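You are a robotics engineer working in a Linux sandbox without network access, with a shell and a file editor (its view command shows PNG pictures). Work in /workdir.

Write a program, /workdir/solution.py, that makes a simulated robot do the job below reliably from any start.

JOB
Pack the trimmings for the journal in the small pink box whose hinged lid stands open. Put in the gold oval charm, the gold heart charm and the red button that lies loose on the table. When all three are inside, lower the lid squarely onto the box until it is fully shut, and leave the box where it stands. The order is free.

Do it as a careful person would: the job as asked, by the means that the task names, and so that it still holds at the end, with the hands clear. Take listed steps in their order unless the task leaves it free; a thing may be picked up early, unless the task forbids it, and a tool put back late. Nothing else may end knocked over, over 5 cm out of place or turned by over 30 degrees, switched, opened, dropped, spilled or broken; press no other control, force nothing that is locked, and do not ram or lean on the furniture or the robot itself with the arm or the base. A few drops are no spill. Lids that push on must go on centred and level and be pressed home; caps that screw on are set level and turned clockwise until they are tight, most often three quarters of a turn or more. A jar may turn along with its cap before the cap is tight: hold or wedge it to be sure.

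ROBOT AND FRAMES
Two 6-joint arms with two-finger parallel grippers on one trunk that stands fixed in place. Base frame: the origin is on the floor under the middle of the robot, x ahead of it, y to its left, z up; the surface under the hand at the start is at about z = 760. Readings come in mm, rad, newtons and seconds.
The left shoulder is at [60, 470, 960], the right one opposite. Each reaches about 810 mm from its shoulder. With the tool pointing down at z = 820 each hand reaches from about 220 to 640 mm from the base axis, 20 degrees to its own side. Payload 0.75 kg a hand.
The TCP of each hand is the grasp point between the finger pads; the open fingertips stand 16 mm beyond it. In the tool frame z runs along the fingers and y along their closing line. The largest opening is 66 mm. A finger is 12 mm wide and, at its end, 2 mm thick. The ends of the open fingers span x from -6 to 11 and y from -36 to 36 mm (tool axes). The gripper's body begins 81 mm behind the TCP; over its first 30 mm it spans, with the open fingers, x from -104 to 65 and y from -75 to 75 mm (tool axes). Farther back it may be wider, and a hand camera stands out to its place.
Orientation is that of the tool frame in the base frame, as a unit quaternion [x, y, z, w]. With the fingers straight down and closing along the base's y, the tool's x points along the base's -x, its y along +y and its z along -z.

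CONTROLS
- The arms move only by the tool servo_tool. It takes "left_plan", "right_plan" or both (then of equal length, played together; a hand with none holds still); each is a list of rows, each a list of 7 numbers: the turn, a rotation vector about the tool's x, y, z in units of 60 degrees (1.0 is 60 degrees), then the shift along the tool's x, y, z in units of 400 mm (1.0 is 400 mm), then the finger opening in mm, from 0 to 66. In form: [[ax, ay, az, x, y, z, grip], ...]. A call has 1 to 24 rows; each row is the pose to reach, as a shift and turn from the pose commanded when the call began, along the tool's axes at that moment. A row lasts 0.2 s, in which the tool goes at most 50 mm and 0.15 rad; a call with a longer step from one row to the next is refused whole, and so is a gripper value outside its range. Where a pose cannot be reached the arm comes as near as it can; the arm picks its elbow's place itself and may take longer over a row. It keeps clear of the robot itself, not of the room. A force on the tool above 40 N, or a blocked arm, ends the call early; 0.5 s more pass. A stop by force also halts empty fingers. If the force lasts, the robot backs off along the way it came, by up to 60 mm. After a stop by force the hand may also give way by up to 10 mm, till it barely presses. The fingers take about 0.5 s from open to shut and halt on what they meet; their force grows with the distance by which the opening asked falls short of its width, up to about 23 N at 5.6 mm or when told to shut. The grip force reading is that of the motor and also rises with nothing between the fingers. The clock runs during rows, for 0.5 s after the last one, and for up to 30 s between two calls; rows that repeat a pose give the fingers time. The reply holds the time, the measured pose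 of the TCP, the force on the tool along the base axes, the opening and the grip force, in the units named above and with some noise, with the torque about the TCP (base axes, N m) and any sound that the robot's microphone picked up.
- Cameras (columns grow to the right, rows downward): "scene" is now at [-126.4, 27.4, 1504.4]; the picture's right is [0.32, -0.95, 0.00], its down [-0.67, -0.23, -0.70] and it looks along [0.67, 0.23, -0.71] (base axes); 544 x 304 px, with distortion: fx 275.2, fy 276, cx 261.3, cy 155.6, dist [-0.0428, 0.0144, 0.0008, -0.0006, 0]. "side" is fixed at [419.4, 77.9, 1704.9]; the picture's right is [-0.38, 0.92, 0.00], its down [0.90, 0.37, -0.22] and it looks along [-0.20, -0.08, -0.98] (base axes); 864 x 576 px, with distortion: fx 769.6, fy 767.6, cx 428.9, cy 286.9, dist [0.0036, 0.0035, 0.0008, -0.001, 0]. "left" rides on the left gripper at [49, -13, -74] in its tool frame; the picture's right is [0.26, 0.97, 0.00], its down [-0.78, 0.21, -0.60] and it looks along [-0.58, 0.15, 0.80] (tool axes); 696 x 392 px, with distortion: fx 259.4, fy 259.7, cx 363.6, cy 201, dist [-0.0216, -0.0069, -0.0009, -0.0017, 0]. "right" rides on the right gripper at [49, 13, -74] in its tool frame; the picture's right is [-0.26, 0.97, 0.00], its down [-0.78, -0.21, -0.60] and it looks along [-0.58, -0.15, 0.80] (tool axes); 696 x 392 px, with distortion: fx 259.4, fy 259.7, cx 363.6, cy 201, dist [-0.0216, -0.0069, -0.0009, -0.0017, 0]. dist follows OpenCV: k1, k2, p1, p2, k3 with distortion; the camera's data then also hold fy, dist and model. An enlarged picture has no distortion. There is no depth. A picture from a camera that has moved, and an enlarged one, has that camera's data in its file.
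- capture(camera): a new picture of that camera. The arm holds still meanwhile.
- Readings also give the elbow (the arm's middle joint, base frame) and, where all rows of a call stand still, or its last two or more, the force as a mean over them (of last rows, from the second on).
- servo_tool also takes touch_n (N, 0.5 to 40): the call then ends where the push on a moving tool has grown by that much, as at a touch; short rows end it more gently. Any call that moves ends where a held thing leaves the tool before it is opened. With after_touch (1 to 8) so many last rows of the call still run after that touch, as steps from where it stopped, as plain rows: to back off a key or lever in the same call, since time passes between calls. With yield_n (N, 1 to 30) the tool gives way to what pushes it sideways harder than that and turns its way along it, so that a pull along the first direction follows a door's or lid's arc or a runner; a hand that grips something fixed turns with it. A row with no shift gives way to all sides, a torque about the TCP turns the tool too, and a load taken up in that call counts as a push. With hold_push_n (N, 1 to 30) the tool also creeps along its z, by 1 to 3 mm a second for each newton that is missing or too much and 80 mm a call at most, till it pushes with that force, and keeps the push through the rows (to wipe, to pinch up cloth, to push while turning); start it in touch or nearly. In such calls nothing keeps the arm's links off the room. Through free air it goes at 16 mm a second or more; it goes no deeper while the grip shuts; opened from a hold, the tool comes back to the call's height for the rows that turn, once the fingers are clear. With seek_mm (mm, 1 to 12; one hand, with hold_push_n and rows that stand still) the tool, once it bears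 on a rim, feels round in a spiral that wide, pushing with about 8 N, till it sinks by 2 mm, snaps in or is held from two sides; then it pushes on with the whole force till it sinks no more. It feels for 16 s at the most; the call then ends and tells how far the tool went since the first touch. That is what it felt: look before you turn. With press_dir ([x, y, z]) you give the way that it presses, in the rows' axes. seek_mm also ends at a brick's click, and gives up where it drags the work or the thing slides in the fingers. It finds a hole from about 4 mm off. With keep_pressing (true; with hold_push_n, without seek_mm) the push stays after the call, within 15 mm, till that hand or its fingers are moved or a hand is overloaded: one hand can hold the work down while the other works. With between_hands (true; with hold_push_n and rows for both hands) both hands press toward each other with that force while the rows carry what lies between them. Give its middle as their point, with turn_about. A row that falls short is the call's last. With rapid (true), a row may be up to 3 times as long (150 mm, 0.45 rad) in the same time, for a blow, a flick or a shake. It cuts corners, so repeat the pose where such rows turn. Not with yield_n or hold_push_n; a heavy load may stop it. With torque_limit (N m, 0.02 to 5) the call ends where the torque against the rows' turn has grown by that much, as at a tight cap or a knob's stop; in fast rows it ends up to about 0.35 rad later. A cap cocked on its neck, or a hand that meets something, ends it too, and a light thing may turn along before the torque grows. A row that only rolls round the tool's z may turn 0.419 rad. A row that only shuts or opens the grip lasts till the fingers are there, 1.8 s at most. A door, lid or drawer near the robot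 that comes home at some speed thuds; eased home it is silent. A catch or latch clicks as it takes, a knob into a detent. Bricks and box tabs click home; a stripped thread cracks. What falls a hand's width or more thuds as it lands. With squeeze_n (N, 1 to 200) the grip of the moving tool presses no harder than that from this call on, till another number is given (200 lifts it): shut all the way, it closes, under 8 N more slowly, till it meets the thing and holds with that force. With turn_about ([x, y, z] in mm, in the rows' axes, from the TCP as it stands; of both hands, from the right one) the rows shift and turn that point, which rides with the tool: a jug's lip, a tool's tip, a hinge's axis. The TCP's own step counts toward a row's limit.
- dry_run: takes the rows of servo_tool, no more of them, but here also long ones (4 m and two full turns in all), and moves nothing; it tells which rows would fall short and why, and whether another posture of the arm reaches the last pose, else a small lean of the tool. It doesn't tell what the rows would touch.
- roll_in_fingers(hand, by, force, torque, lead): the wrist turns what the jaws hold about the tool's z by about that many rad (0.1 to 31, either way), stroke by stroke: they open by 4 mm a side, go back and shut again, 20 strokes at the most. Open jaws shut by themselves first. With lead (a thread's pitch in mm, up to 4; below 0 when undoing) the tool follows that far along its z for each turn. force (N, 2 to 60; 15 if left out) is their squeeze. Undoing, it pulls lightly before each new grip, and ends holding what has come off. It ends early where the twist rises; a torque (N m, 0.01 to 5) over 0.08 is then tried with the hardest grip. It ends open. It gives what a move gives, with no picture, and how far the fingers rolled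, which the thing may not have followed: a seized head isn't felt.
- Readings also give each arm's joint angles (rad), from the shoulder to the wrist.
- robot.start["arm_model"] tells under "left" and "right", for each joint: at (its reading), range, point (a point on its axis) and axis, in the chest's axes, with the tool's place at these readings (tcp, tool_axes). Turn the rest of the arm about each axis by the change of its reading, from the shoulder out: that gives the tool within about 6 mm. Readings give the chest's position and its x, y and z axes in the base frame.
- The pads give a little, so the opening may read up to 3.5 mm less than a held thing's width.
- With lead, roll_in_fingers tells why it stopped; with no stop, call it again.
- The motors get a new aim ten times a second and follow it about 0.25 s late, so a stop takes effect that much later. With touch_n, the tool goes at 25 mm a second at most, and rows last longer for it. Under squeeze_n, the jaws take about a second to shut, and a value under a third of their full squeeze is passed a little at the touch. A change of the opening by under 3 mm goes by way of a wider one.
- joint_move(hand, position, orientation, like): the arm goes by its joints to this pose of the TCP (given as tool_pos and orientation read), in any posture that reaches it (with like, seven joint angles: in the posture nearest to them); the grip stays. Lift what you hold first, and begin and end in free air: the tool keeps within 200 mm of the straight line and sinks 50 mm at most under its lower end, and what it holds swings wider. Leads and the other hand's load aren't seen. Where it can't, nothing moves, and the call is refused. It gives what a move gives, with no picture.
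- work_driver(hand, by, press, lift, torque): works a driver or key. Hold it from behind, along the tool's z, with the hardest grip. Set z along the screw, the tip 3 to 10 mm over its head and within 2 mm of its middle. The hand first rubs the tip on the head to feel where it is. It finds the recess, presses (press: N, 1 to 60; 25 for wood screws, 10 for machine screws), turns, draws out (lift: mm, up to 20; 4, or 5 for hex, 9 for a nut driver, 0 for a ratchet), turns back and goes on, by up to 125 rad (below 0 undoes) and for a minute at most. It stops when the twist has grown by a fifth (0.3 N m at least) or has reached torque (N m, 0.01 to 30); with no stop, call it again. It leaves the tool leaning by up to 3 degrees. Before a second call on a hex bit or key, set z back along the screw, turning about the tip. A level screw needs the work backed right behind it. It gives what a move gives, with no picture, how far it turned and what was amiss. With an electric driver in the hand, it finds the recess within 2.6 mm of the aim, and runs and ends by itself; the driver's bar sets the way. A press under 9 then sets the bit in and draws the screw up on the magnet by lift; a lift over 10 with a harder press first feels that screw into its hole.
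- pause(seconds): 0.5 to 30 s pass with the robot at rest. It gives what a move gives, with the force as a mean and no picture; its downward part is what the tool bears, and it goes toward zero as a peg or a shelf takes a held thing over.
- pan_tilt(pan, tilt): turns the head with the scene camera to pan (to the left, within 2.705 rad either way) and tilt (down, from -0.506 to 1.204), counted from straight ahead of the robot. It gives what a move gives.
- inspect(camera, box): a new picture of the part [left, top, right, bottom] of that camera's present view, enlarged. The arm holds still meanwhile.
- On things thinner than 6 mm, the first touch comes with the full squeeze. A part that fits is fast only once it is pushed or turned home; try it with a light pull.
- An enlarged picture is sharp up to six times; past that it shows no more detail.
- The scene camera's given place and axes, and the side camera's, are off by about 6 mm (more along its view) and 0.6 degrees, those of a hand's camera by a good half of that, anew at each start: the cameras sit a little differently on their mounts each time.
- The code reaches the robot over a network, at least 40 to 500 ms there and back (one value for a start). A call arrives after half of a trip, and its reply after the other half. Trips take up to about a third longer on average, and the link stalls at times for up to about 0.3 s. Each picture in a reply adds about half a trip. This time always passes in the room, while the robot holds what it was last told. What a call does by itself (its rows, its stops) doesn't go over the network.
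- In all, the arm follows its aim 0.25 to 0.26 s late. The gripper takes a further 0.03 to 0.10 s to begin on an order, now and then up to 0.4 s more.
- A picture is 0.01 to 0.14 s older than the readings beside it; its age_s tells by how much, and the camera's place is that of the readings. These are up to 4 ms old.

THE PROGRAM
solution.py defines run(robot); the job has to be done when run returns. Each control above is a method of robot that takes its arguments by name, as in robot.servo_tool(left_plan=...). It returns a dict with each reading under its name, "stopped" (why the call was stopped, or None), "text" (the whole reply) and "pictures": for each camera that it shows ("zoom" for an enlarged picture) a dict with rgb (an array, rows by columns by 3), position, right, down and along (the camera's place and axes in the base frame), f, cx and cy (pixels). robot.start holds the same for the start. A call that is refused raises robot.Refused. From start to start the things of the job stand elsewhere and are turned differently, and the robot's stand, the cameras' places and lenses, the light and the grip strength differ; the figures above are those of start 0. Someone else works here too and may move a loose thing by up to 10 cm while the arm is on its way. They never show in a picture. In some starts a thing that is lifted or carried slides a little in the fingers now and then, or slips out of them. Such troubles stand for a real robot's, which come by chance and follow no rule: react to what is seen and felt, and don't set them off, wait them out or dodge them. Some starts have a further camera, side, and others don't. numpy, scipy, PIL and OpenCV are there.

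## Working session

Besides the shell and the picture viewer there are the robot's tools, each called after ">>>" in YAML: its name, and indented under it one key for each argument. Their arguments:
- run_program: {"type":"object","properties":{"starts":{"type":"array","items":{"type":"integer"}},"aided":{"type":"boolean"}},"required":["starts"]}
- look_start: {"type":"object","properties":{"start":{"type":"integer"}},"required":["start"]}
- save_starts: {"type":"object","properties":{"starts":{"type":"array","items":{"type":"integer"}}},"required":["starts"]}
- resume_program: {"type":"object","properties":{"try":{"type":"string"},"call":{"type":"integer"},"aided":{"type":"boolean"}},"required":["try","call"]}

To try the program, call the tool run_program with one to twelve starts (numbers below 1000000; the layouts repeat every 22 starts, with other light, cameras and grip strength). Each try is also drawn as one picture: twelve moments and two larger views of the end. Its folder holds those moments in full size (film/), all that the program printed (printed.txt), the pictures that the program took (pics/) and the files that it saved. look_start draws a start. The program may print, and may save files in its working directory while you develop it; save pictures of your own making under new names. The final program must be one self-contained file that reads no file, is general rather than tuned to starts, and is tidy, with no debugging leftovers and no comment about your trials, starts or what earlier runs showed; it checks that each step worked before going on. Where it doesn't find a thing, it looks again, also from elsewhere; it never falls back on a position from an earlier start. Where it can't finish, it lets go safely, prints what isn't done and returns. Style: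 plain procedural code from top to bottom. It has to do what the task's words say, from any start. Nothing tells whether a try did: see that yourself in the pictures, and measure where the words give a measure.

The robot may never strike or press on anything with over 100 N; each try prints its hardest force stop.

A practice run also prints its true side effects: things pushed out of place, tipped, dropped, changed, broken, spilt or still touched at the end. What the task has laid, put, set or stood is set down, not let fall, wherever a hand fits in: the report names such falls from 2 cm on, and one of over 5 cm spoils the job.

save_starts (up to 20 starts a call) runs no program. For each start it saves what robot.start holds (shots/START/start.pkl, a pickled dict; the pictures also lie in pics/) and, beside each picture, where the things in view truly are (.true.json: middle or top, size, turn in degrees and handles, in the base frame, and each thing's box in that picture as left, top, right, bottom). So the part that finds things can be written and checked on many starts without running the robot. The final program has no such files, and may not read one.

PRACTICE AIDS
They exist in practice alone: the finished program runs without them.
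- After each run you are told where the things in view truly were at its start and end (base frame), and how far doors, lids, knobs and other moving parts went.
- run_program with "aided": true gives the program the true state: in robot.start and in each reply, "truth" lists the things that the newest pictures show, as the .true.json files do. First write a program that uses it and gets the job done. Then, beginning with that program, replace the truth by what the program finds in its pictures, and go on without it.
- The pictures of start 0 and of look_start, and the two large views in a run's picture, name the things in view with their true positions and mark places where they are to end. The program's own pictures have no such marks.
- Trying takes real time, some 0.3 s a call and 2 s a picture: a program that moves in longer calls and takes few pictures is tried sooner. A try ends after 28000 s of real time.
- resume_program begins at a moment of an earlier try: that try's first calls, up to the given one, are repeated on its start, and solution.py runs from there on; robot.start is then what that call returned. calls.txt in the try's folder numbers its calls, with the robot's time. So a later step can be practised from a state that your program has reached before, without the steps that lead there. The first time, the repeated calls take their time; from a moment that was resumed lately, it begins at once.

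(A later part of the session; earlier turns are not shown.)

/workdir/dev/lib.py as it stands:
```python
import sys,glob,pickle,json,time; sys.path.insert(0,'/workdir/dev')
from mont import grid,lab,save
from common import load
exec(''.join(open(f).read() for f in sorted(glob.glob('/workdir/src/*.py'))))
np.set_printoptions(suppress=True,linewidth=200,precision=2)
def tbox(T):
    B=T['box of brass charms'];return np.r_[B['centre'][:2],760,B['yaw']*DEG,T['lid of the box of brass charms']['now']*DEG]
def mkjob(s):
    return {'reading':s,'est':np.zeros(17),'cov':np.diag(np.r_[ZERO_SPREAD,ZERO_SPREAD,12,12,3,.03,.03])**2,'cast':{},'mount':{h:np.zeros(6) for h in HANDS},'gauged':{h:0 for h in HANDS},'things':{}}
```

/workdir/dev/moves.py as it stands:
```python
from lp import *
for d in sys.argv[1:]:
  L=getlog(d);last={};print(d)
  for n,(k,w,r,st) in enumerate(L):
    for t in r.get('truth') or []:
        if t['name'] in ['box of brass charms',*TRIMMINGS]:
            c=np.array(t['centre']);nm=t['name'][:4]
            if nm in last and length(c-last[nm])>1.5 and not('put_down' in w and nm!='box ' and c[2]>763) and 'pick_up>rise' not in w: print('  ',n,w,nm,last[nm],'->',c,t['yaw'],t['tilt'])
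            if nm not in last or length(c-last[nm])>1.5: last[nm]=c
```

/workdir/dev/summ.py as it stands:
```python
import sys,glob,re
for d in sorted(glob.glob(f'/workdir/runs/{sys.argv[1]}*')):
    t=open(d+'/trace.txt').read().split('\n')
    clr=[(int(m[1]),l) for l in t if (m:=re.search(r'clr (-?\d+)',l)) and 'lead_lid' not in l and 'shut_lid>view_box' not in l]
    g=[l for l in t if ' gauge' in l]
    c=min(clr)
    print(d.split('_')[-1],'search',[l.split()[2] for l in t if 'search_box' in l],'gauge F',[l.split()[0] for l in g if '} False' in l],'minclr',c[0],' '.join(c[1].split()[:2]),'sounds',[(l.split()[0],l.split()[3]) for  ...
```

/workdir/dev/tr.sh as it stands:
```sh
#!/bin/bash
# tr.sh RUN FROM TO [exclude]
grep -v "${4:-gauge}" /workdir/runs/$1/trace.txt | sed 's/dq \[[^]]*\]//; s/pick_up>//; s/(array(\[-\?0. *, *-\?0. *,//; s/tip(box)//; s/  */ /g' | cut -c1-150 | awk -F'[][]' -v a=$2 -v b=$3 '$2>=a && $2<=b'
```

>>> run_program:
  starts: [100,101,102,103,104,105,106,107,108,109,110,111]
  aided: true

```text
start 100: the program ran to its end; ended at 503 s after 265 calls; force stops 0; side effects: none; picture: runs/018_start100/film.png
truly, at the start (base frame, mm): oval charm middle [337.0, 162.0, 761.0], turned -87.0 degrees; box of brass charms middle [366.0, 72.0, 778.0], turned 16.0 degrees; heart charm middle [365.0, -160.0, 761.0], turned -55.0 degrees; button middle [409.0, -134.0, 762.0], turned 34.0 degrees; lid of the box of brass charms middle [349.0, 129.0, 842.0], turned to 105.0 degrees (shut 0.0, open 105.0); square acrylic block middle [552.0, -171.0, 770.0], turned -77.0 degrees; long lettering stamp middle [552.0, -171.0, 764.0], turned 103.0 degrees; pink ledger card middle [615.0, 33.0, 763.0], turned -82.0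 degrees; black ink pad middle [659.0, -159.0, 771.0], turned -74.0 degrees; scrap paper sheet middle [655.0, 72.0, 763.0], its own corners [[522.0, 219.0, 763.0], [565.0, -104.0, 763.0], [789.0, -74.0, 763.0], [746.0, 249.0, 763.0]], 100% lying open; ink pad lid middle [614.0, -278.0, 766.0], turned -4.0 degrees; 11 Janvier 1896 date stamp middle [744.0, 284.0, 769.0], turned -80.0 degrees; No 7 number stamp middle [741.0, 328.0, 769.0], turned -80.0 degrees; Fevrier month stamp middle [767.0, 278.0, 769.0], turned -80.0 degrees
truly, at the end (base frame, mm): oval charm middle [387.0, 92.0, 765.0], turned -174.0 degrees; box of brass charms middle [363.0, 78.0, 778.0], turned 16.0 degrees; heart charm middle [344.0, 80.0, 765.0], turned -35.0 degrees; button middle [377.0, 84.0, 768.0], turned -120.0 degrees; lid of the box of brass charms middle [364.0, 74.0, 799.0], turned to -0.0 degrees (shut 0.0, open 105.0); white tag middle [540.0, -610.0, 760.0], turned -96.0 degrees; heat tool switch middle [660.0, -621.0, 820.0], slid to 0.0 (shut 0.0, open 12.0); ink pad lid middle [614.0, -278.0, 766.0], turned -4.0 degrees; heat tool cord middle [462.0, -796.0, 765.0]; heat tool middle [660.0, -608.0, 788.0], turned -90.0 degrees; kraft backing card middle [535.0, -750.0, 760.0], turned -86.0 degrees
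truly, parts that move: lid of the box of brass charms turns from 0 (shut) to 105 (open) degrees: 105 at the start, -0 to 105 on the way, -0 at the end; heat tool switch slides from 0 (shut) to 12 (open) mm: 0 at the start, 0 to 0 on the way, 0 at the end
[26] Setback: the oval charm is not where it was seen
[265] The trimmings are in the box and its lid is shut.

start 101: the program ran to its end; ended at 326 s after 166 calls; force stops 0; side effects: none; picture: runs/018_start101/film.png
truly, at the start (base frame, mm): oval charm middle [478.0, 232.0, 761.0], turned -25.0 degrees; box of brass charms middle [363.0, -2.0, 778.0], turned 153.0 degrees; heart charm middle [395.0, -184.0, 761.0], turned 44.0 degrees; button middle [462.0, -160.0, 762.0], turned 133.0 degrees; lid of the box of brass charms middle [336.0, -56.0, 842.0], turned to 105.0 degrees (shut 0.0, open 105.0); square acrylic block middle [552.0, -172.0, 770.0], turned -77.0 degrees; long lettering stamp middle [552.0, -172.0, 764.0], turned 103.0 degrees; ink pad lid middle [614.0, -278.0, 766.0], turned -4.0 degrees; black ink pad middle [659.0, -159.0, 771.0], turned -74.0 degrees; pink ledger card middle [616.0, 33.0, 763.0], turned -82.0 degrees; small monogram stamp middle [728.0, -199.0, 764.0], turned -106.0 degrees; scrap paper sheet middle [656.0, 72.0, 763.0], its own corners [[522.0, 219.0, 763.0], [565.0, -104.0, 763.0], [789.0, -74.0, 763.0], [746.0, 249.0, 763.0]], 100% lying open; grey pear stamp middle [740.0, -245.0, 765.0], turned -90.0 degrees; postcard lettering stamp middle [771.0, -147.0, 764.0], turned -165.0 degrees
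truly, at the end (base frame, mm): oval charm middle [382.0, -21.0, 765.0], turned 158.0 degrees; box of brass charms middle [362.0, -4.0, 778.0], turned 153.0 degrees; heart charm middle [355.0, 8.0, 765.0], turned 67.0 degrees; button middle [386.0, 10.0, 766.0], turned 122.0 degrees; lid of the box of brass charms middle [364.0, -1.0, 799.0], turned to -0.0 degrees (shut 0.0, open 105.0); white tag middle [540.0, -610.0, 760.0], turned -96.0 degrees; heat tool switch middle [660.0, -621.0, 820.0], slid to 0.0 (shut 0.0, open 12.0); ink pad lid middle [614.0, -278.0, 766.0], turned -4.0 degrees; heat tool middle [660.0, -608.0, 788.0], turned -90.0 degrees; heat tool cord middle [462.0, -796.0, 765.0]; kraft backing card middle [535.0, -750.0, 760.0], turned -86.0 degrees
truly, parts that move: lid of the box of brass charms turns from 0 (shut) to 105 (open) degrees: 105 at the start, -0 to 105 on the way, -0 at the end; heat tool switch slides from 0 (shut) to 12 (open) mm: 0 at the start, 0 to 0 on the way, 0 at the end
[166] The trimmings are in the box and its lid is shut.

start 102: the program ran to its end; ended at 320 s after 186 calls; force stops 0; side effects: none; picture: runs/018_start102/film.png
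truly, at the start (base frame, mm): oval charm middle [350.0, 114.0, 761.0], turned 61.0 degrees; box of brass charms middle [363.0, 23.0, 778.0], turned 15.0 degrees; heart charm middle [394.0, -170.0, 761.0], turned -55.0 degrees; button middle [379.0, -53.0, 762.0], turned 53.0 degrees; lid of the box of brass charms middle [347.0, 81.0, 842.0], turned to 105.0 degrees (shut 0.0, open 105.0); square acrylic block middle [552.0, -171.0, 770.0], turned -77.0 degrees; long lettering stamp middle [552.0, -171.0, 764.0], turned 103.0 degrees; ink pad lid middle [614.0, -278.0, 766.0], turned -4.0 degrees; black ink pad middle [659.0, -159.0, 771.0], turned -74.0 degrees; pink ledger card middle [615.0, 33.0, 763.0], turned -82.0 degrees
truly, at the end (base frame, mm): oval charm middle [390.0, 35.0, 765.0], turned 14.0 degrees; box of brass charms middle [363.0, 26.0, 778.0], turned 15.0 degrees; heart charm middle [340.0, 36.0, 765.0], turned 76.0 degrees; button middle [359.0, 26.0, 766.0], turned -126.0 degrees; lid of the box of brass charms middle [364.0, 22.0, 799.0], turned to -0.0 degrees (shut 0.0, open 105.0); white tag middle [540.0, -610.0, 760.0], turned -96.0 degrees; heat tool switch middle [660.0, -621.0, 820.0], slid to 0.0 (shut 0.0, open 12.0); ink pad lid middle [614.0, -278.0, 766.0], turned -4.0 degrees; heat tool middle [660.0, -608.0, 788.0], turned -90.0 degrees
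truly, parts that move: lid of the box of brass charms turns from 0 (shut) to 105 (open) degrees: 105 at the start, -0 to 105 on the way, -0 at the end; heat tool switch slides from 0 (shut) to 12 (open) mm: 0 at the start, 0 to 0 on the way, 0 at the end
[186] The trimmings are in the box and its lid is shut.

start 103: the program ran to its end; ended at 326 s after 201 calls; force stops 0; side effects: none; picture: runs/018_start103/film.png
truly, at the start (base frame, mm): oval charm middle [474.0, 158.0, 761.0], turned -41.0 degrees; box of brass charms middle [369.0, 106.0, 778.0], turned -96.0 degrees; heart charm middle [434.0, -70.0, 761.0], turned -111.0 degrees; button middle [441.0, -186.0, 762.0], turned 119.0 degrees; lid of the box of brass charms middle [429.0, 100.0, 842.0], turned to 105.0 degrees (shut 0.0, open 105.0); square acrylic block middle [552.0, -172.0, 770.0], turned -77.0 degrees; long lettering stamp middle [552.0, -172.0, 764.0], turned 103.0 degrees; pink ledger card middle [616.0, 33.0, 763.0], turned -82.0 degrees; scrap paper sheet middle [656.0, 72.0, 763.0], its own corners [[522.0, 219.0, 763.0], [565.0, -104.0, 763.0], [789.0, -74.0, 763.0], [746.0, 249.0, 763.0]], 100% lying open
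truly, at the end (base frame, mm): oval charm middle [375.0, 62.0, 765.0], turned 105.0 degrees; box of brass charms middle [371.0, 101.0, 778.0], turned -95.0 degrees; heart charm middle [379.0, 127.0, 765.0], turned 15.0 degrees; button middle [367.0, 106.0, 766.0], turned 44.0 degrees; lid of the box of brass charms middle [367.0, 101.0, 799.0], turned to -0.0 degrees (shut 0.0, open 105.0); white tag middle [540.0, -610.0, 760.0], turned -96.0 degrees; heat tool switch middle [660.0, -621.0, 820.0], slid to 0.0 (shut 0.0, open 12.0); ink pad lid middle [614.0, -278.0, 766.0], turned -4.0 degrees; heat tool middle [660.0, -608.0, 788.0], turned -90.0 degrees; heat tool cord middle [462.0, -796.0, 765.0]
truly, parts that move: lid of the box of brass charms turns from 0 (shut) to 105 (open) degrees: 105 at the start, -0 to 105 on the way, -0 at the end; heat tool switch slides from 0 (shut) to 12 (open) mm: 0 at the start, 0 to 0 on the way, 0 at the end
[201] The trimmings are in the box and its lid is shut.

start 104: the program ran to its end; ended at 305 s after 178 calls; force stops 0; side effects: none; picture: runs/018_start104/film.png
truly, at the start (base frame, mm): oval charm middle [484.0, 165.0, 761.0], turned -12.0 degrees; box of brass charms middle [400.0, 65.0, 778.0], turned -78.0 degrees; heart charm middle [397.0, -210.0, 761.0], turned -108.0 degrees; button middle [319.0, -87.0, 762.0], turned -1.0 degrees; lid of the box of brass charms middle [458.0, 77.0, 842.0], turned to 105.0 degrees (shut 0.0, open 105.0); square acrylic block middle [552.0, -272.0, 770.0], turned -77.0 degrees; long lettering stamp middle [552.0, -272.0, 764.0], turned 103.0 degrees; pink ledger card middle [615.0, -67.0, 763.0], turned -82.0 degrees; black ink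 pad middle [659.0, -259.0, 771.0], turned -74.0 degrees; scrap paper sheet middle [655.0, -28.0, 763.0], its own corners [[522.0, 119.0, 763.0], [565.0, -204.0, 763.0], [789.0, -174.0, 763.0], [746.0, 149.0, 763.0]], 100% lying open; ink pad lid middle [614.0, -378.0, 766.0], turned -4.0 degrees; small monogram stamp middle [728.0, -299.0, 764.0], turned -106.0 degrees; craft mat middle [748.0, -34.0, 761.0], turned -90.0 degrees; postcard lettering stamp middle [771.0, -247.0, 764.0], turned -165.0 degrees
truly, at the end (base frame, mm): oval charm middle [417.0, 33.0, 765.0], turned -88.0 degrees; box of brass charms middle [403.0, 66.0, 778.0], turned -79.0 degrees; heart charm middle [408.0, 90.0, 765.0], turned 61.0 degrees; button middle [416.0, 68.0, 766.0], turned -53.0 degrees; lid of the box of brass charms middle [399.0, 65.0, 799.0], turned to -0.0 degrees (shut 0.0, open 105.0); manila tag middle [535.0, 705.0, 760.0], turned -82.0 degrees; square acrylic block middle [552.0, -272.0, 770.0], turned -77.0 degrees; ink pad lid middle [614.0, -378.0, 766.0], turned -4.0 degrees; long lettering stamp middle [552.0, -272.0, 764.0], turned 103.0 degrees; white tag middle [540.0, -710.0, 760.0], turned -96.0 degrees
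truly, parts that move: lid of the box of brass charms turns from 0 (shut) to 105 (open) degrees: 105 at the start, -0 to 105 on the way, -0 at the end
[23] Setback: the oval charm is not where it was seen
[178] The trimmings are in the box and its lid is shut.

start 105: the program ran to its end; ended at 347 s after 184 calls; force stops 0; side effects: none; picture: runs/018_start105/film.png
truly, at the start (base frame, mm): oval charm middle [636.0, -534.0, 761.0], turned 173.0 degrees; box of brass charms middle [452.0, -600.0, 778.0], turned -155.0 degrees; heart charm middle [485.0, -774.0, 761.0], turned -175.0 degrees; button middle [436.0, -728.0, 762.0], turned -59.0 degrees; lid of the box of brass charms middle [477.0, -655.0, 842.0], turned to 105.0 degrees (shut 0.0, open 105.0)
truly, at the end (base frame, mm): oval charm middle [432.0, -625.0, 765.0], turned -174.0 degrees; box of brass charms middle [455.0, -604.0, 778.0], turned -156.0 degrees; heart charm middle [474.0, -602.0, 765.0], turned 160.0 degrees; button middle [443.0, -593.0, 766.0], turned -168.0 degrees; lid of the box of brass charms middle [453.0, -600.0, 799.0], turned to -0.0 degrees (shut 0.0, open 105.0)
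truly, parts that move: lid of the box of brass charms turns from 0 (shut) to 105 (open) degrees: 105 at the start, -0 to 105 on the way, -0 at the end
[54] Setback: the heart charm is not where it was seen
[184] The trimmings are in the box and its lid is shut.

start 106: the program ran to its end; ended at 356 s after 231 calls; force stops 0; side effects: none; picture: runs/018_start106/film.png
truly, at the start (base frame, mm): oval charm middle [490.0, 190.0, 761.0], turned -29.0 degrees; box of brass charms middle [419.0, 29.0, 778.0], turned -82.0 degrees; heart charm middle [394.0, -97.0, 761.0], turned 5.0 degrees; button middle [325.0, -119.0, 762.0], turned -105.0 degrees; lid of the box of brass charms middle [478.0, 37.0, 842.0], turned to 105.0 degrees (shut 0.0, open 105.0); square acrylic block middle [552.0, -172.0, 770.0], turned -77.0 degrees; long lettering stamp middle [552.0, -172.0, 764.0], turned 103.0 degrees; pink ledger card middle [616.0, 33.0, 763.0], turned -82.0 degrees; scrap paper sheet middle [656.0, 72.0, 763.0], its own corners [[522.0, 219.0, 763.0], [565.0, -104.0, 763.0], [789.0, -74.0, 763.0], [746.0, 249.0, 763.0]], 100% lying open; ink pad lid middle [614.0, -278.0, 766.0], turned -4.0 degrees; black ink pad middle [659.0, -159.0, 771.0], turned -74.0 degrees; 11 Janvier 1896 date stamp middle [744.0, 284.0, 769.0], turned -80.0 degrees; craft mat middle [749.0, 66.0, 761.0], turned -90.0 degrees; No 7 number stamp middle [741.0, 328.0, 769.0], turned -80.0 degrees
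truly, at the end (base frame, mm): oval charm middle [435.0, 7.0, 765.0], turned -95.0 degrees; box of brass charms middle [422.0, 28.0, 778.0], turned -81.0 degrees; heart charm middle [427.0, 53.0, 765.0], turned -160.0 degrees; button middle [424.0, 47.0, 769.0], turned -17.0 degrees; lid of the box of brass charms middle [418.0, 27.0, 799.0], turned to -0.0 degrees (shut 0.0, open 105.0); white tag middle [540.0, -610.0, 760.0], turned -96.0 degrees; heat tool switch middle [660.0, -621.0, 820.0], slid to 0.0 (shut 0.0, open 12.0); ink pad lid middle [614.0, -278.0, 766.0], turned -4.0 degrees; heat tool cord middle [462.0, -796.0, 765.0]; heat tool middle [660.0, -608.0, 788.0], turned -90.0 degrees; kraft backing card middle [535.0, -750.0, 760.0], turned -86.0 degrees
truly, parts that move: lid of the box of brass charms turns from 0 (shut) to 105 (open) degrees: 105 at the start, -0 to 105 on the way, -0 at the end; heat tool switch slides from 0 (shut) to 12 (open) mm: 0 at the start, 0 to 0 on the way, 0 at the end
[231] The trimmings are in the box and its lid is shut.

start 107: the program ran to its end; ended at 344 s after 181 calls; force stops 0; side effects: none; picture: runs/018_start107/film.png
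truly, at the start (base frame, mm): oval charm middle [354.0, 122.0, 761.0], turned -99.0 degrees; box of brass charms middle [383.0, -11.0, 778.0], turned -22.0 degrees; heart charm middle [424.0, -218.0, 761.0], turned 17.0 degrees; button middle [436.0, -111.0, 762.0], turned 113.0 degrees; lid of the box of brass charms middle [405.0, 44.0, 842.0], turned to 105.0 degrees (shut 0.0, open 105.0); square acrylic block middle [552.0, -272.0, 770.0], turned -77.0 degrees; long lettering stamp middle [552.0, -272.0, 764.0], turned 103.0 degrees; pink ledger card middle [615.0, -67.0, 763.0], turned -82.0 degrees; scrap paper sheet middle [655.0, -28.0, 763.0], its own corners [[522.0, 119.0, 763.0], [565.0, -204.0, 763.0], [789.0, -174.0, 763.0], [746.0, 149.0, 763.0]], 100% lying open; black ink pad middle [659.0, -259.0, 771.0], turned -74.0 degrees
truly, at the end (base frame, mm): oval charm middle [414.0, -10.0, 765.0], turned 141.0 degrees; box of brass charms middle [385.0, -8.0, 778.0], turned -21.0 degrees; heart charm middle [362.0, 10.0, 765.0], turned -95.0 degrees; button middle [386.0, -7.0, 766.0], turned -71.0 degrees; lid of the box of brass charms middle [383.0, -12.0, 799.0], turned to -0.0 degrees (shut 0.0, open 105.0); square acrylic block middle [552.0, -272.0, 770.0], turned -77.0 degrees; ink pad lid middle [614.0, -378.0, 766.0], turned -4.0 degrees; long lettering stamp middle [552.0, -272.0, 764.0], turned 103.0 degrees; white tag middle [540.0, -710.0, 760.0], turned -96.0 degrees; manila tag middle [535.0, 705.0, 760.0], turned -82.0 degrees
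truly, parts that move: lid of the box of brass charms turns from 0 (shut) to 105 (open) degrees: 105 at the start, -0 to 105 on the way, -0 at the end
[181] The trimmings are in the box and its lid is shut.

start 108: the program ran to its end; ended at 302 s after 155 calls; force stops 0; side effects: none; picture: runs/018_start108/film.png
truly, at the start (base frame, mm): oval charm middle [475.0, 203.0, 761.0], turned 121.0 degrees; box of brass charms middle [360.0, 30.0, 778.0], turned 26.0 degrees; heart charm middle [366.0, -166.0, 761.0], turned -153.0 degrees; button middle [313.0, -148.0, 762.0], turned -30.0 degrees; lid of the box of brass charms middle [334.0, 84.0, 842.0], turned to 105.0 degrees (shut 0.0, open 105.0); square acrylic block middle [552.0, -271.0, 770.0], turned -77.0 degrees; long lettering stamp middle [552.0, -271.0, 764.0], turned 103.0 degrees; pink ledger card middle [615.0, -67.0, 763.0], turned -82.0 degrees
truly, at the end (base frame, mm): oval charm middle [378.0, 33.0, 765.0], turned 24.0 degrees; box of brass charms middle [359.0, 33.0, 778.0], turned 25.0 degrees; heart charm middle [377.0, 62.0, 765.0], turned 105.0 degrees; button middle [346.0, 39.0, 766.0], turned -165.0 degrees; lid of the box of brass charms middle [360.0, 30.0, 799.0], turned to -0.0 degrees (shut 0.0, open 105.0); square acrylic block middle [552.0, -271.0, 770.0], turned -77.0 degrees; ink pad lid middle [614.0, -378.0, 766.0], turned -4.0 degrees; long lettering stamp middle [552.0, -271.0, 764.0], turned 103.0 degrees; manila tag middle [535.0, 705.0, 760.0], turned -82.0 degrees; white tag middle [540.0, -710.0, 760.0], turned -96.0 degrees
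truly, parts that move: lid of the box of brass charms turns from 0 (shut) to 105 (open) degrees: 105 at the start, -0 to 105 on the way, -0 at the end
[155] The trimmings are in the box and its lid is shut.

start 109: the program ran to its end; ended at 786 s after 461 calls; force stops 1, the hardest at 41 N; side effects: none; picture: runs/018_start109/film.png
truly, at the start (base frame, mm): oval charm middle [354.0, 112.0, 761.0], turned 13.0 degrees; box of brass charms middle [454.0, 82.0, 778.0], turned 104.0 degrees; heart charm middle [399.0, -130.0, 761.0], turned 9.0 degrees; button middle [266.0, -104.0, 762.0], turned 54.0 degrees; lid of the box of brass charms middle [396.0, 68.0, 842.0], turned to 105.0 degrees (shut 0.0, open 105.0); square acrylic block middle [552.0, -222.0, 770.0], turned -77.0 degrees; long lettering stamp middle [552.0, -222.0, 764.0], turned 103.0 degrees; pink ledger card middle [615.0, -17.0, 763.0], turned -82.0 degrees; black ink pad middle [659.0, -209.0, 771.0], turned -74.0 degrees; ink pad lid middle [614.0, -328.0, 766.0], turned -4.0 degrees; scrap paper sheet middle [656.0, 22.0, 763.0], its own corners [[522.0, 169.0, 763.0], [565.0, -154.0, 763.0], [789.0, -124.0, 763.0], [746.0, 199.0, 763.0]], 100% lying open
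truly, at the end (base frame, mm): box of brass charms middle [449.0, 85.0, 778.0], turned 105.0 degrees; lid of the box of brass charms middle [453.0, 86.0, 799.0], turned to -0.0 degrees (shut 0.0, open 105.0); white tag middle [540.0, -660.0, 760.0], turned -96.0 degrees; ink pad lid middle [614.0, -328.0, 766.0], turned -4.0 degrees; manila tag middle [535.0, 755.0, 760.0], turned -82.0 degrees; square acrylic block middle [552.0, -222.0, 770.0], turned -77.0 degrees; long lettering stamp middle [552.0, -222.0, 764.0], turned 103.0 degrees; heat tool switch middle [660.0, -671.0, 820.0], slid to 0.0 (shut 0.0, open 12.0)
truly, parts that move: lid of the box of brass charms turns from 0 (shut) to 105 (open) degrees: 105 at the start, -0 to 105 on the way, -0 at the end; heat tool switch slides from 0 (shut) to 12 (open) mm: 0 at the start, 0 to 0 on the way, 0 at the end
[226] Setback: the left arm stopped short: stopped in row 2 (left hand): the force on the tool passed its limit at 41 N (the readings are from after the stop); the commanded pose is now the measured one
[438] Setback: 96.0 is not a number from 0 to 66
[460] The trimmings are in the box and its lid is shut.

start 110: the program ran to its end; ended at 267 s after 158 calls; force stops 0; side effects: none; picture: runs/018_start110/film.png
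truly, at the start (base frame, mm): oval charm middle [373.0, 187.0, 761.0], turned -171.0 degrees; box of brass charms middle [414.0, -7.0, 778.0], turned 68.0 degrees; heart charm middle [461.0, -195.0, 761.0], turned 48.0 degrees; button middle [404.0, -151.0, 762.0], turned 116.0 degrees; lid of the box of brass charms middle [359.0, 16.0, 842.0], turned to 105.0 degrees (shut 0.0, open 105.0); square acrylic block middle [552.0, -172.0, 770.0], turned -77.0 degrees; long lettering stamp middle [552.0, -172.0, 764.0], turned 103.0 degrees; ink pad lid middle [614.0, -278.0, 766.0], turned -4.0 degrees; black ink pad middle [659.0, -159.0, 771.0], turned -74.0 degrees; pink ledger card middle [616.0, 33.0, 763.0], turned -82.0 degrees; small monogram stamp middle [728.0, -199.0, 764.0], turned -106.0 degrees
truly, at the end (base frame, mm): oval charm middle [408.0, -36.0, 765.0], turned 80.0 degrees; box of brass charms middle [410.0, -9.0, 778.0], turned 67.0 degrees; heart charm middle [415.0, 15.0, 765.0], turned -37.0 degrees; button middle [389.0, -11.0, 766.0], turned -166.0 degrees; lid of the box of brass charms middle [414.0, -10.0, 799.0], turned to -0.0 degrees (shut 0.0, open 105.0); white tag middle [540.0, -610.0, 760.0], turned -96.0 degrees; heat tool switch middle [660.0, -621.0, 820.0], slid to 0.0 (shut 0.0, open 12.0); heat tool middle [660.0, -608.0, 788.0], turned -90.0 degrees; heat tool cord middle [462.0, -796.0, 765.0]; kraft backing card middle [535.0, -750.0, 760.0], turned -86.0 degrees; ink pad lid middle [614.0, -278.0, 766.0], turned -4.0 degrees
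truly, parts that move: lid of the box of brass charms turns from 0 (shut) to 105 (open) degrees: 105 at the start, -0 to 105 on the way, -0 at the end; heat tool switch slides from 0 (shut) to 12 (open) mm: 0 at the start, 0 to 0 on the way, 0 at the end
[158] The trimmings are in the box and its lid is shut.

start 111: the program ran to its end; ended at 350 s after 218 calls; force stops 0; side effects: none; picture: runs/018_start111/film.png
truly, at the start (base frame, mm): oval charm middle [447.0, 158.0, 761.0], turned 104.0 degrees; box of brass charms middle [356.0, 90.0, 778.0], turned -66.0 degrees; heart charm middle [390.0, -152.0, 761.0], turned -109.0 degrees; button middle [361.0, -81.0, 762.0], turned -68.0 degrees; lid of the box of brass charms middle [410.0, 115.0, 842.0], turned to 105.0 degrees (shut 0.0, open 105.0); square acrylic block middle [552.0, -171.0, 770.0], turned -77.0 degrees; long lettering stamp middle [552.0, -171.0, 764.0], turned 103.0 degrees; pink ledger card middle [615.0, 33.0, 763.0], turned -82.0 degrees; ink pad lid middle [614.0, -278.0, 766.0], turned -4.0 degrees; black ink pad middle [659.0, -159.0, 771.0], turned -74.0 degrees; scrap paper sheet middle [655.0, 72.0, 763.0], its own corners [[522.0, 219.0, 763.0], [565.0, -104.0, 763.0], [789.0, -74.0, 763.0], [746.0, 249.0, 763.0]], 100% lying open
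truly, at the end (base frame, mm): oval charm middle [376.0, 72.0, 765.0], turned -69.0 degrees; box of brass charms middle [358.0, 91.0, 778.0], turned -65.0 degrees; heart charm middle [355.0, 127.0, 765.0], turned -87.0 degrees; button middle [362.0, 96.0, 766.0], turned -120.0 degrees; lid of the box of brass charms middle [355.0, 89.0, 799.0], turned to -0.0 degrees (shut 0.0, open 105.0); white tag middle [540.0, -610.0, 760.0], turned -96.0 degrees; heat tool switch middle [660.0, -621.0, 820.0], slid to 0.0 (shut 0.0, open 12.0); ink pad lid middle [614.0, -278.0, 766.0], turned -4.0 degrees; heat tool middle [660.0, -608.0, 788.0], turned -90.0 degrees; heat tool cord middle [462.0, -796.0, 765.0]; kraft backing card middle [535.0, -750.0, 760.0], turned -86.0 degrees
truly, parts that move: lid of the box of brass charms turns from 0 (shut) to 105 (open) degrees: 105 at the start, -0 to 105 on the way, -0 at the end; heat tool switch slides from 0 (shut) to 12 (open) mm: 0 at the start, 0 to 0 on the way, 0 at the end
[108] Setback: the heart charm is not where it was seen
[218] The trimmings are in the box and its lid is shut.
```

```bash
cd /workdir && python dev/summ.py 018 | cut -c1-190; cd dev; python pinch.py bad 018; cd ..; dev/tr.sh 018_start109 0 470 | grep 'plan_slide\|plan_drop\|tipping\|plan_lid\|PRINT\|plan_carry' | cut -c1-70 | tr '\n' ';'; echo; dev/tr.sh 018_start109 222 228; dev/tr.sh 018_start109 428 446 seen | sed 's/shut_lid>//'
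```

```text
start100 search ['0.93'] gauge F ['[26]'] minclr 10 [38] pick_up>slide_out>home_in>glide sounds [('[253]', 'thud')] lid ['-0.3'] scan 19 highcarry 0
start101 search ['0.94'] gauge F [] minclr 3 [124] put_down>glide sounds [] lid ['-0.3'] scan 0 highcarry 0
start102 search ['0.85'] gauge F [] minclr 8 [140] put_down sounds [] lid ['0.1'] scan 0 highcarry 0
start103 search ['0.97'] gauge F ['[103]'] minclr 11 [129] put_down>glide sounds [] lid ['0.4'] scan 0 highcarry 0
start104 search ['0.97'] gauge F [] minclr 9 [103] put_down sounds [] lid ['0.'] scan 1 highcarry 0
start105 search ['0.94'] gauge F ['[39]', '[39]'] minclr 8 [141] put_down sounds [] lid ['-0.9'] scan 0 highcarry 0
start106 search ['0.82'] gauge F [] minclr 12 [80] put_down sounds [] lid ['-0.3'] scan 19 highcarry 0
start107 search ['0.98'] gauge F [] minclr 8 [138] put_down sounds [('[171]', 'thud')] lid ['0.7'] scan 0 highcarry 0
start108 search ['0.95'] gauge F [] minclr 8 [79] put_down sounds [] lid ['0.'] scan 0 highcarry 0
start109 search ['0.99'] gauge F ['[288]'] minclr 8 [140] put_down sounds [('[220]', 'thud'), ('[226]', 'in')] lid ['-2.7'] scan 65 highcarry 0
start110 search ['0.96'] gauge F [] minclr 9 [85] put_down sounds [('[145]', 'thud')] lid ['-0.6'] scan 0 highcarry 0
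start111 search ['0.94'] gauge F [] minclr 8 [140] put_down>glide sounds [('[207]', 'thud')] lid ['-0.7'] scan 0 highcarry 0
run call item lean q2 aside off z width skew grip Fz 36
[5] plan_drop left 3.8 35 [-25.6 13.1 11.9] 1.1s;[5] plan_drop right 60.1 32 [-43.8 -19.9 13.5] 2.8s;[16] plan_slide 14.0 31 [-25. 43.3 0. ] 3.0s;[39] plan_slide 6.7 14 [-25. 43.3 0. ] 1.0s;[76] plan_drop left 2.2 29 [-26.3 10.1 10.8] 1.8s;[76] plan_carry 19 0.4s;[91] plan_slide 15.0 34 [-73.6 42.5 0. ] 0.2s;[137] plan_drop left 8.1 11 [10.8 2.1 5.6] 1.3s;[137] plan_carry 38 1.2s;[185] plan_drop left 10.0 21 [ 2.3 16.7 6.6] 1.0s;[185] plan_carry 41 1.6s;[201] plan_lid left 1.2 [ 0. 25. 20. 0. 0.];[201] plan_lid right inf [ 0. 10. -40. 0. -36.];[226] PRINT Setback: the left arm stopped short: stopped in row 2 (lef;[227] plan_lid left 1.3 [ 0. 25. 20. 0. 0.];[227] plan_lid right inf [ 0. 10. -40. 0. -36.];[438] PRINT Setback: 96.0 is not a number from 0 to 66;[438] plan_lid left 1.0 [ 0. 25. 20. 180. 0.];[438] plan_lid right inf [ 0. 10. -40. 0. -36.];[460] PRINT The trimmings are in the box and its lid is shut.;
[222] shut_lid>lead_lid_down l 4 [ -2.5 -19.8 55.6] err [ 3.9 -1.8 8.9] F [13.8, -6.0, 13.9] g 63.3 clr 7 lid -0.0
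[223] shut_lid>lead_lid_down l 4 [ -2.5 -21.3 54.8] err [ 5.1 -1.5 11.3] F [-14.0, 10.9, 18.3] g 63.3 clr 8 lid -0.0
[224] shut_lid>lead_lid_down l 4 [ -2.5 -22.7 54. ] err [ 6.2 -1.2 13.8] F [2.5, 2.5, 26.1] g 63.3 clr 9 lid -0.0
[225] shut_lid>lead_lid_down l 4 [ -2.4 -23.2 48.6] err [ 6.7 -1. 11.8] F [16.8, -2.0, 33.7] g 63.8 clr 9 lid -0.0
[226] TEXT stopped in row 2 (left hand): the force on the tool passed its limit at 41 N (the readings are from after the stop); the commanded pose is 
[226] PRINT Setback: the left arm stopped short: stopped in row 2 (left hand): the force on the tool passed its limit at 41 N (the readings are from a
[227] get_clear>rise>glide l 8 [ 42.1 -68. 154.5] err [-0.6 0.7 4.5] F [-2.9, 0.3, -8.3] g 64.2 clr 113 lid -0.0
[227] plan_lid left 1.3 [ 0. 25. 20. 0. 0.]
[227] plan_lid right inf [ 0. 10. -40. 0. -36.]
[428] check_contents>locate>scan>bring_in>park>rise>glide l 1 [ 50.2 213.4 173. ] err [-0.3 -2.5 3. ] F [6.0, -11.5, -2.0] g 64.2 clr 81 lid 
[430] check_contents>locate>scan>bring_in>park l 23 [445.3 14.7 265.5] err [-2.3 -3.3 -1.7] F [13.7, 2.5, 3.6] g 64.2 clr 212 lid -0.0
[431] check_contents>locate>scan>go_to_see>travel r 18 [-113.3 185.1 166.6] err [ 3. -1.6 1.6] F [-9.0, -15.7, -2.3] g 65.9 clr 104 lid -0.0
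[433] check_contents>locate>scan>go_to_see>travel r 6 [-210.6 52.4 165.3] err [-0.7 2. 0.3] F [-18.5, -15.3, -4.2] g 65.9 clr 170 lid -0.0
[435] check_contents>locate>scan>go_to_see>travel r 5 [-228. -36.1 154.6] err [ 0.5 -2.6 -2.4] F [-1.2, 0.1, 4.1] g 65.9 clr 181 lid -0.0
[437] bring_in>park>rise>glide r 2 [-230.8 -30.7 168.7] err [-0.4 0.1 -1.3] F [17.6, 13.9, -2.2] g 65.9 clr 193 lid -0.0
[438] bring_in>park r 13 [-507. 248.1 266.8] err [ 2.1 0.4 -0.4] F [13.6, 0.8, 3.1] g 65.9 clr 222 lid -0.0
[438] PRINT Setback: 96.0 is not a number from 0 to 66
[438] plan_lid left 1.0 [ 0. 25. 20. 180. 0.]
[438] plan_lid right inf [ 0. 10. -40. 0. -36.]
[439] press_lid>travel l 16 [ 39.5 -57. 163.5] err [-5.7 -0.3 13.5] F [-21.9, 11.3, -3.0] g 3.8 clr 126 lid -0.0
[440] press_lid>travel>glide l 9 [ 2. -16.3 44.3] err [ -2.3 1.5 -10.3] F [-4.8, 4.8, 6.3] g 3.6 clr 8 lid -0.0
[441] press_lid l 10 [ -2.6 -20.6 48.2] err [ 1.2 -2.4 1.7] F [4.5, -3.1, 2.6] g 3.8 clr 12 lid -0.0
[442] press_lid>touch_down l -1.5]),) [ -2.6 -20.7 48. ] F [-6.5, 3.4, 3.7] g 3.8 0.0
[443] press_lid>touch_down l -1.5]),) [ -2.7 -20.8 47.9] F [-6.0, 3.4, 2.8] g 3.8 0.1
[444] press_lid>touch_down l -1.5]),) [ -3.3 -21.8 47.5] F [3.4, -2.4, 4.5] g 3.8 0.1
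[445] press_lid>touch_down l -1.5]),) [ -2.9 -21.7 46.6] F [6.0, -3.0, 4.7] g 3.8 0.0
[446] press_lid>touch_down l -1.5]),) [ -2.8 -21.7 46.1] F [-0.8, 0.7, 4.6] g 3.8 0.0
```

```bash
cd /workdir && dev/tr.sh 018_start109 201 222 plan_ | sed 's/shut_lid>//'; cd dev; python moves.py 018_start109 | tail -12 | cut -c1-120; python lp.py 018_start109 3 0.7 203-209
```

```text
[201] get_clear>rise>glide l 6 [ 18.7 -34.1 146.5] err [-0.2 -1.6 -3.5] F [-29.0, 16.1, -4.9] g 65.9 clr 91 lid 105.0
[202] check_contents>view_box>go_to_see>travel l 8 [ 7.1 33. 164.2] err [ 0.9 1.3 -1.3] F [15.4, -17.7, 1.2] g 65.9 clr 41 lid 105.0
[203] gauge {'loose': np.False_} True share 1.0 [458. 94.8 759.3 104.6 105.1] [ 0.1 0. 0.4 -3.6 -0.3 2.4]
[203] seen left oval [454.9 68.1] [28.4 18.7] m0.1; butt [446.9 97. ] [21.7 21.4] m0.2; hear [458.8 111.7] [22.7 19.3] m3.9;
[205] lead_lid_down>travel l 13 [ 17. 68. 163.2] err [ 2. -0.7 0.7] F [11.2, -12.1, -0.9] g 35.9 clr 37 lid 105.0
[206] gauge {} True share 0.99 [457.5 94.8 759.4 104.6 104.7] [ 0.1 -0. 0.4 -3.6 -0.4 2.4]
[206] seen left oval [452.6 67.4] [28.2 18.5] m0.0; butt [444.4 96.1] [21.9 20.3] m0.3; hear [456.2 110.5] [22.1 19.9] m3.7;
[207] lead_lid_down>glide l 4 [ 9.5 69.4 134.6] err [-0.4 0.7 -2. ] F [2.1, 0.6, 5.7] g 35.9 clr 15 lid 105.0
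[208] gauge {} True share 1.0 [457.6 94.9 759.5 104.5 105. ] [ 0.1 -0. 0.5 -3.7 -0.4 2.3]
[208] seen left oval [452.8 67.5] [28. 18.4] m0.0;
[209] lead_lid_down>glide l 4 [ 0. 69.4 113.9] err [0.2 0.1 1.4] F [-10.4, 10.9, 1.0] g 35.9 clr 13 lid 105.0
[210] gauge {} True share 0.98 [457.6 94.7 759.7 104.4 105. ] [ 0.1 -0.1 0.5 -3.7 -0.4 2.3]
[210] seen left oval [452.7 67.4] [27.8 18.4] m0.0;
[211] lead_lid_down l 4 [ 1.1 46.5 116.3] err [0.6 1.2 0.4] F [-14.7, 9.7, -1.0] g 16.0 clr 8 lid 91.7
[212] lead_lid_down l 4 [ -0.2 25.5 112.7] err [-0.2 -0.5 -0.5] F [-16.7, 11.3, 0.1] g 12.0 clr 31 lid 76.1
[213] lead_lid_down l 4 [ 0.5 4.9 105.3] err [-0.3 0.3 1. ] F [-20.7, 11.5, -0.3] g 16.0 clr 48 lid 55.7
[214] lead_lid_down l 4 [ 0.6 5.4 99.5] err [ 2. 0.9 -0.1] F [23.1, -13.2, -3.5] g 48.1 clr 34 lid 44.1
[215] lead_lid_down l 4 [-1.8 3.7 93.4] err [ 3.2 -1.3 2.4] F [-18.6, 11.0, 2.6] g 64.2 clr 27 lid 36.1
[216] lead_lid_down l 4 [ 1.3 -3.5 79.2] err [-1.2 0.9 0.8] F [-20.6, 10.9, 1.3] g 64.2 clr 28 lid 26.5
[217] lead_lid_down l 4 [ 0.8 -13.7 63.1] err [ 0.3 0.7 -0.1] F [-11.9, 5.5, 2.5] g 64.2 clr 12 lid 13.9
[218] lead_lid_down l 4 [ -1.6 -17.4 61.4] err [ 3. -1.1 2. ] F [-18.8, 10.8, 3.0] g 64.2 clr 11 lid 9.8
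[219] lead_lid_down l 4 [ -1.1 -17.2 59.4] err [ 1.7 -0.9 3. ] F [-21.8, 12.0, 1.2] g 64.2 clr 9 lid 7.5
[220] TEXT None thud t: 407.2
[220] lead_lid_down l 4 [ -3.2 -20.2 58.2] err [ 4.4 -2.4 5.1] F [-0.3, -0.1, 3.1] g 64.2 clr 10 lid -0.0
[221] lead_lid_down l 4 [ -2.2 -18.3 56.5] err [ 2.2 -2. 6.6] F [0.4, -0.3, 8.0] g 63.8 clr 7 lid -0.0
[222] lead_lid_down l 4 [ -2.5 -19.8 55.6] err [ 3.9 -1.8 8.9] F [13.8, -6.0, 13.9] g 63.3 clr 7 lid -0.0
   223 shut_lid>lead_lid_down hear [448. 100. 767.] -> [448. 100. 769.] -117.0 5
   223 shut_lid>lead_lid_down butt [439.  85. 768.] -> [439.  85. 772.] 3.0 7
   224 shut_lid>lead_lid_down box  [452.  85. 781.] -> [452.  85. 783.] 104.0 7
   224 shut_lid>lead_lid_down butt [439.  85. 772.] -> [440.  85. 774.] 3.0 5
   225 shut_lid>lead_lid_down oval [448.  57. 770.] -> [475.  65. 771.] 123.0 24
   225 shut_lid>lead_lid_down box  [452.  85. 783.] -> [450.  85. 793.] 104.0 24
   225 shut_lid>lead_lid_down hear [448. 100. 769.] -> [464. 104. 772.] -108.0 24
   225 shut_lid>lead_lid_down butt [440.  85. 774.] -> [473.  86. 773.] 4.0 27
   227 get_clear>rise>glide oval [475.  65. 771.] -> [481.  67. 765.] 125.0 0
   227 get_clear>rise>glide box  [450.  85. 793.] -> [450.  85. 778.] 105.0 0
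   227 get_clear>rise>glide hear [464. 104. 772.] -> [470. 106. 765.] -110.0 0
   227 get_clear>rise>glide butt [473.  86. 773.] -> [478.  88. 768.] 6.0 11
```

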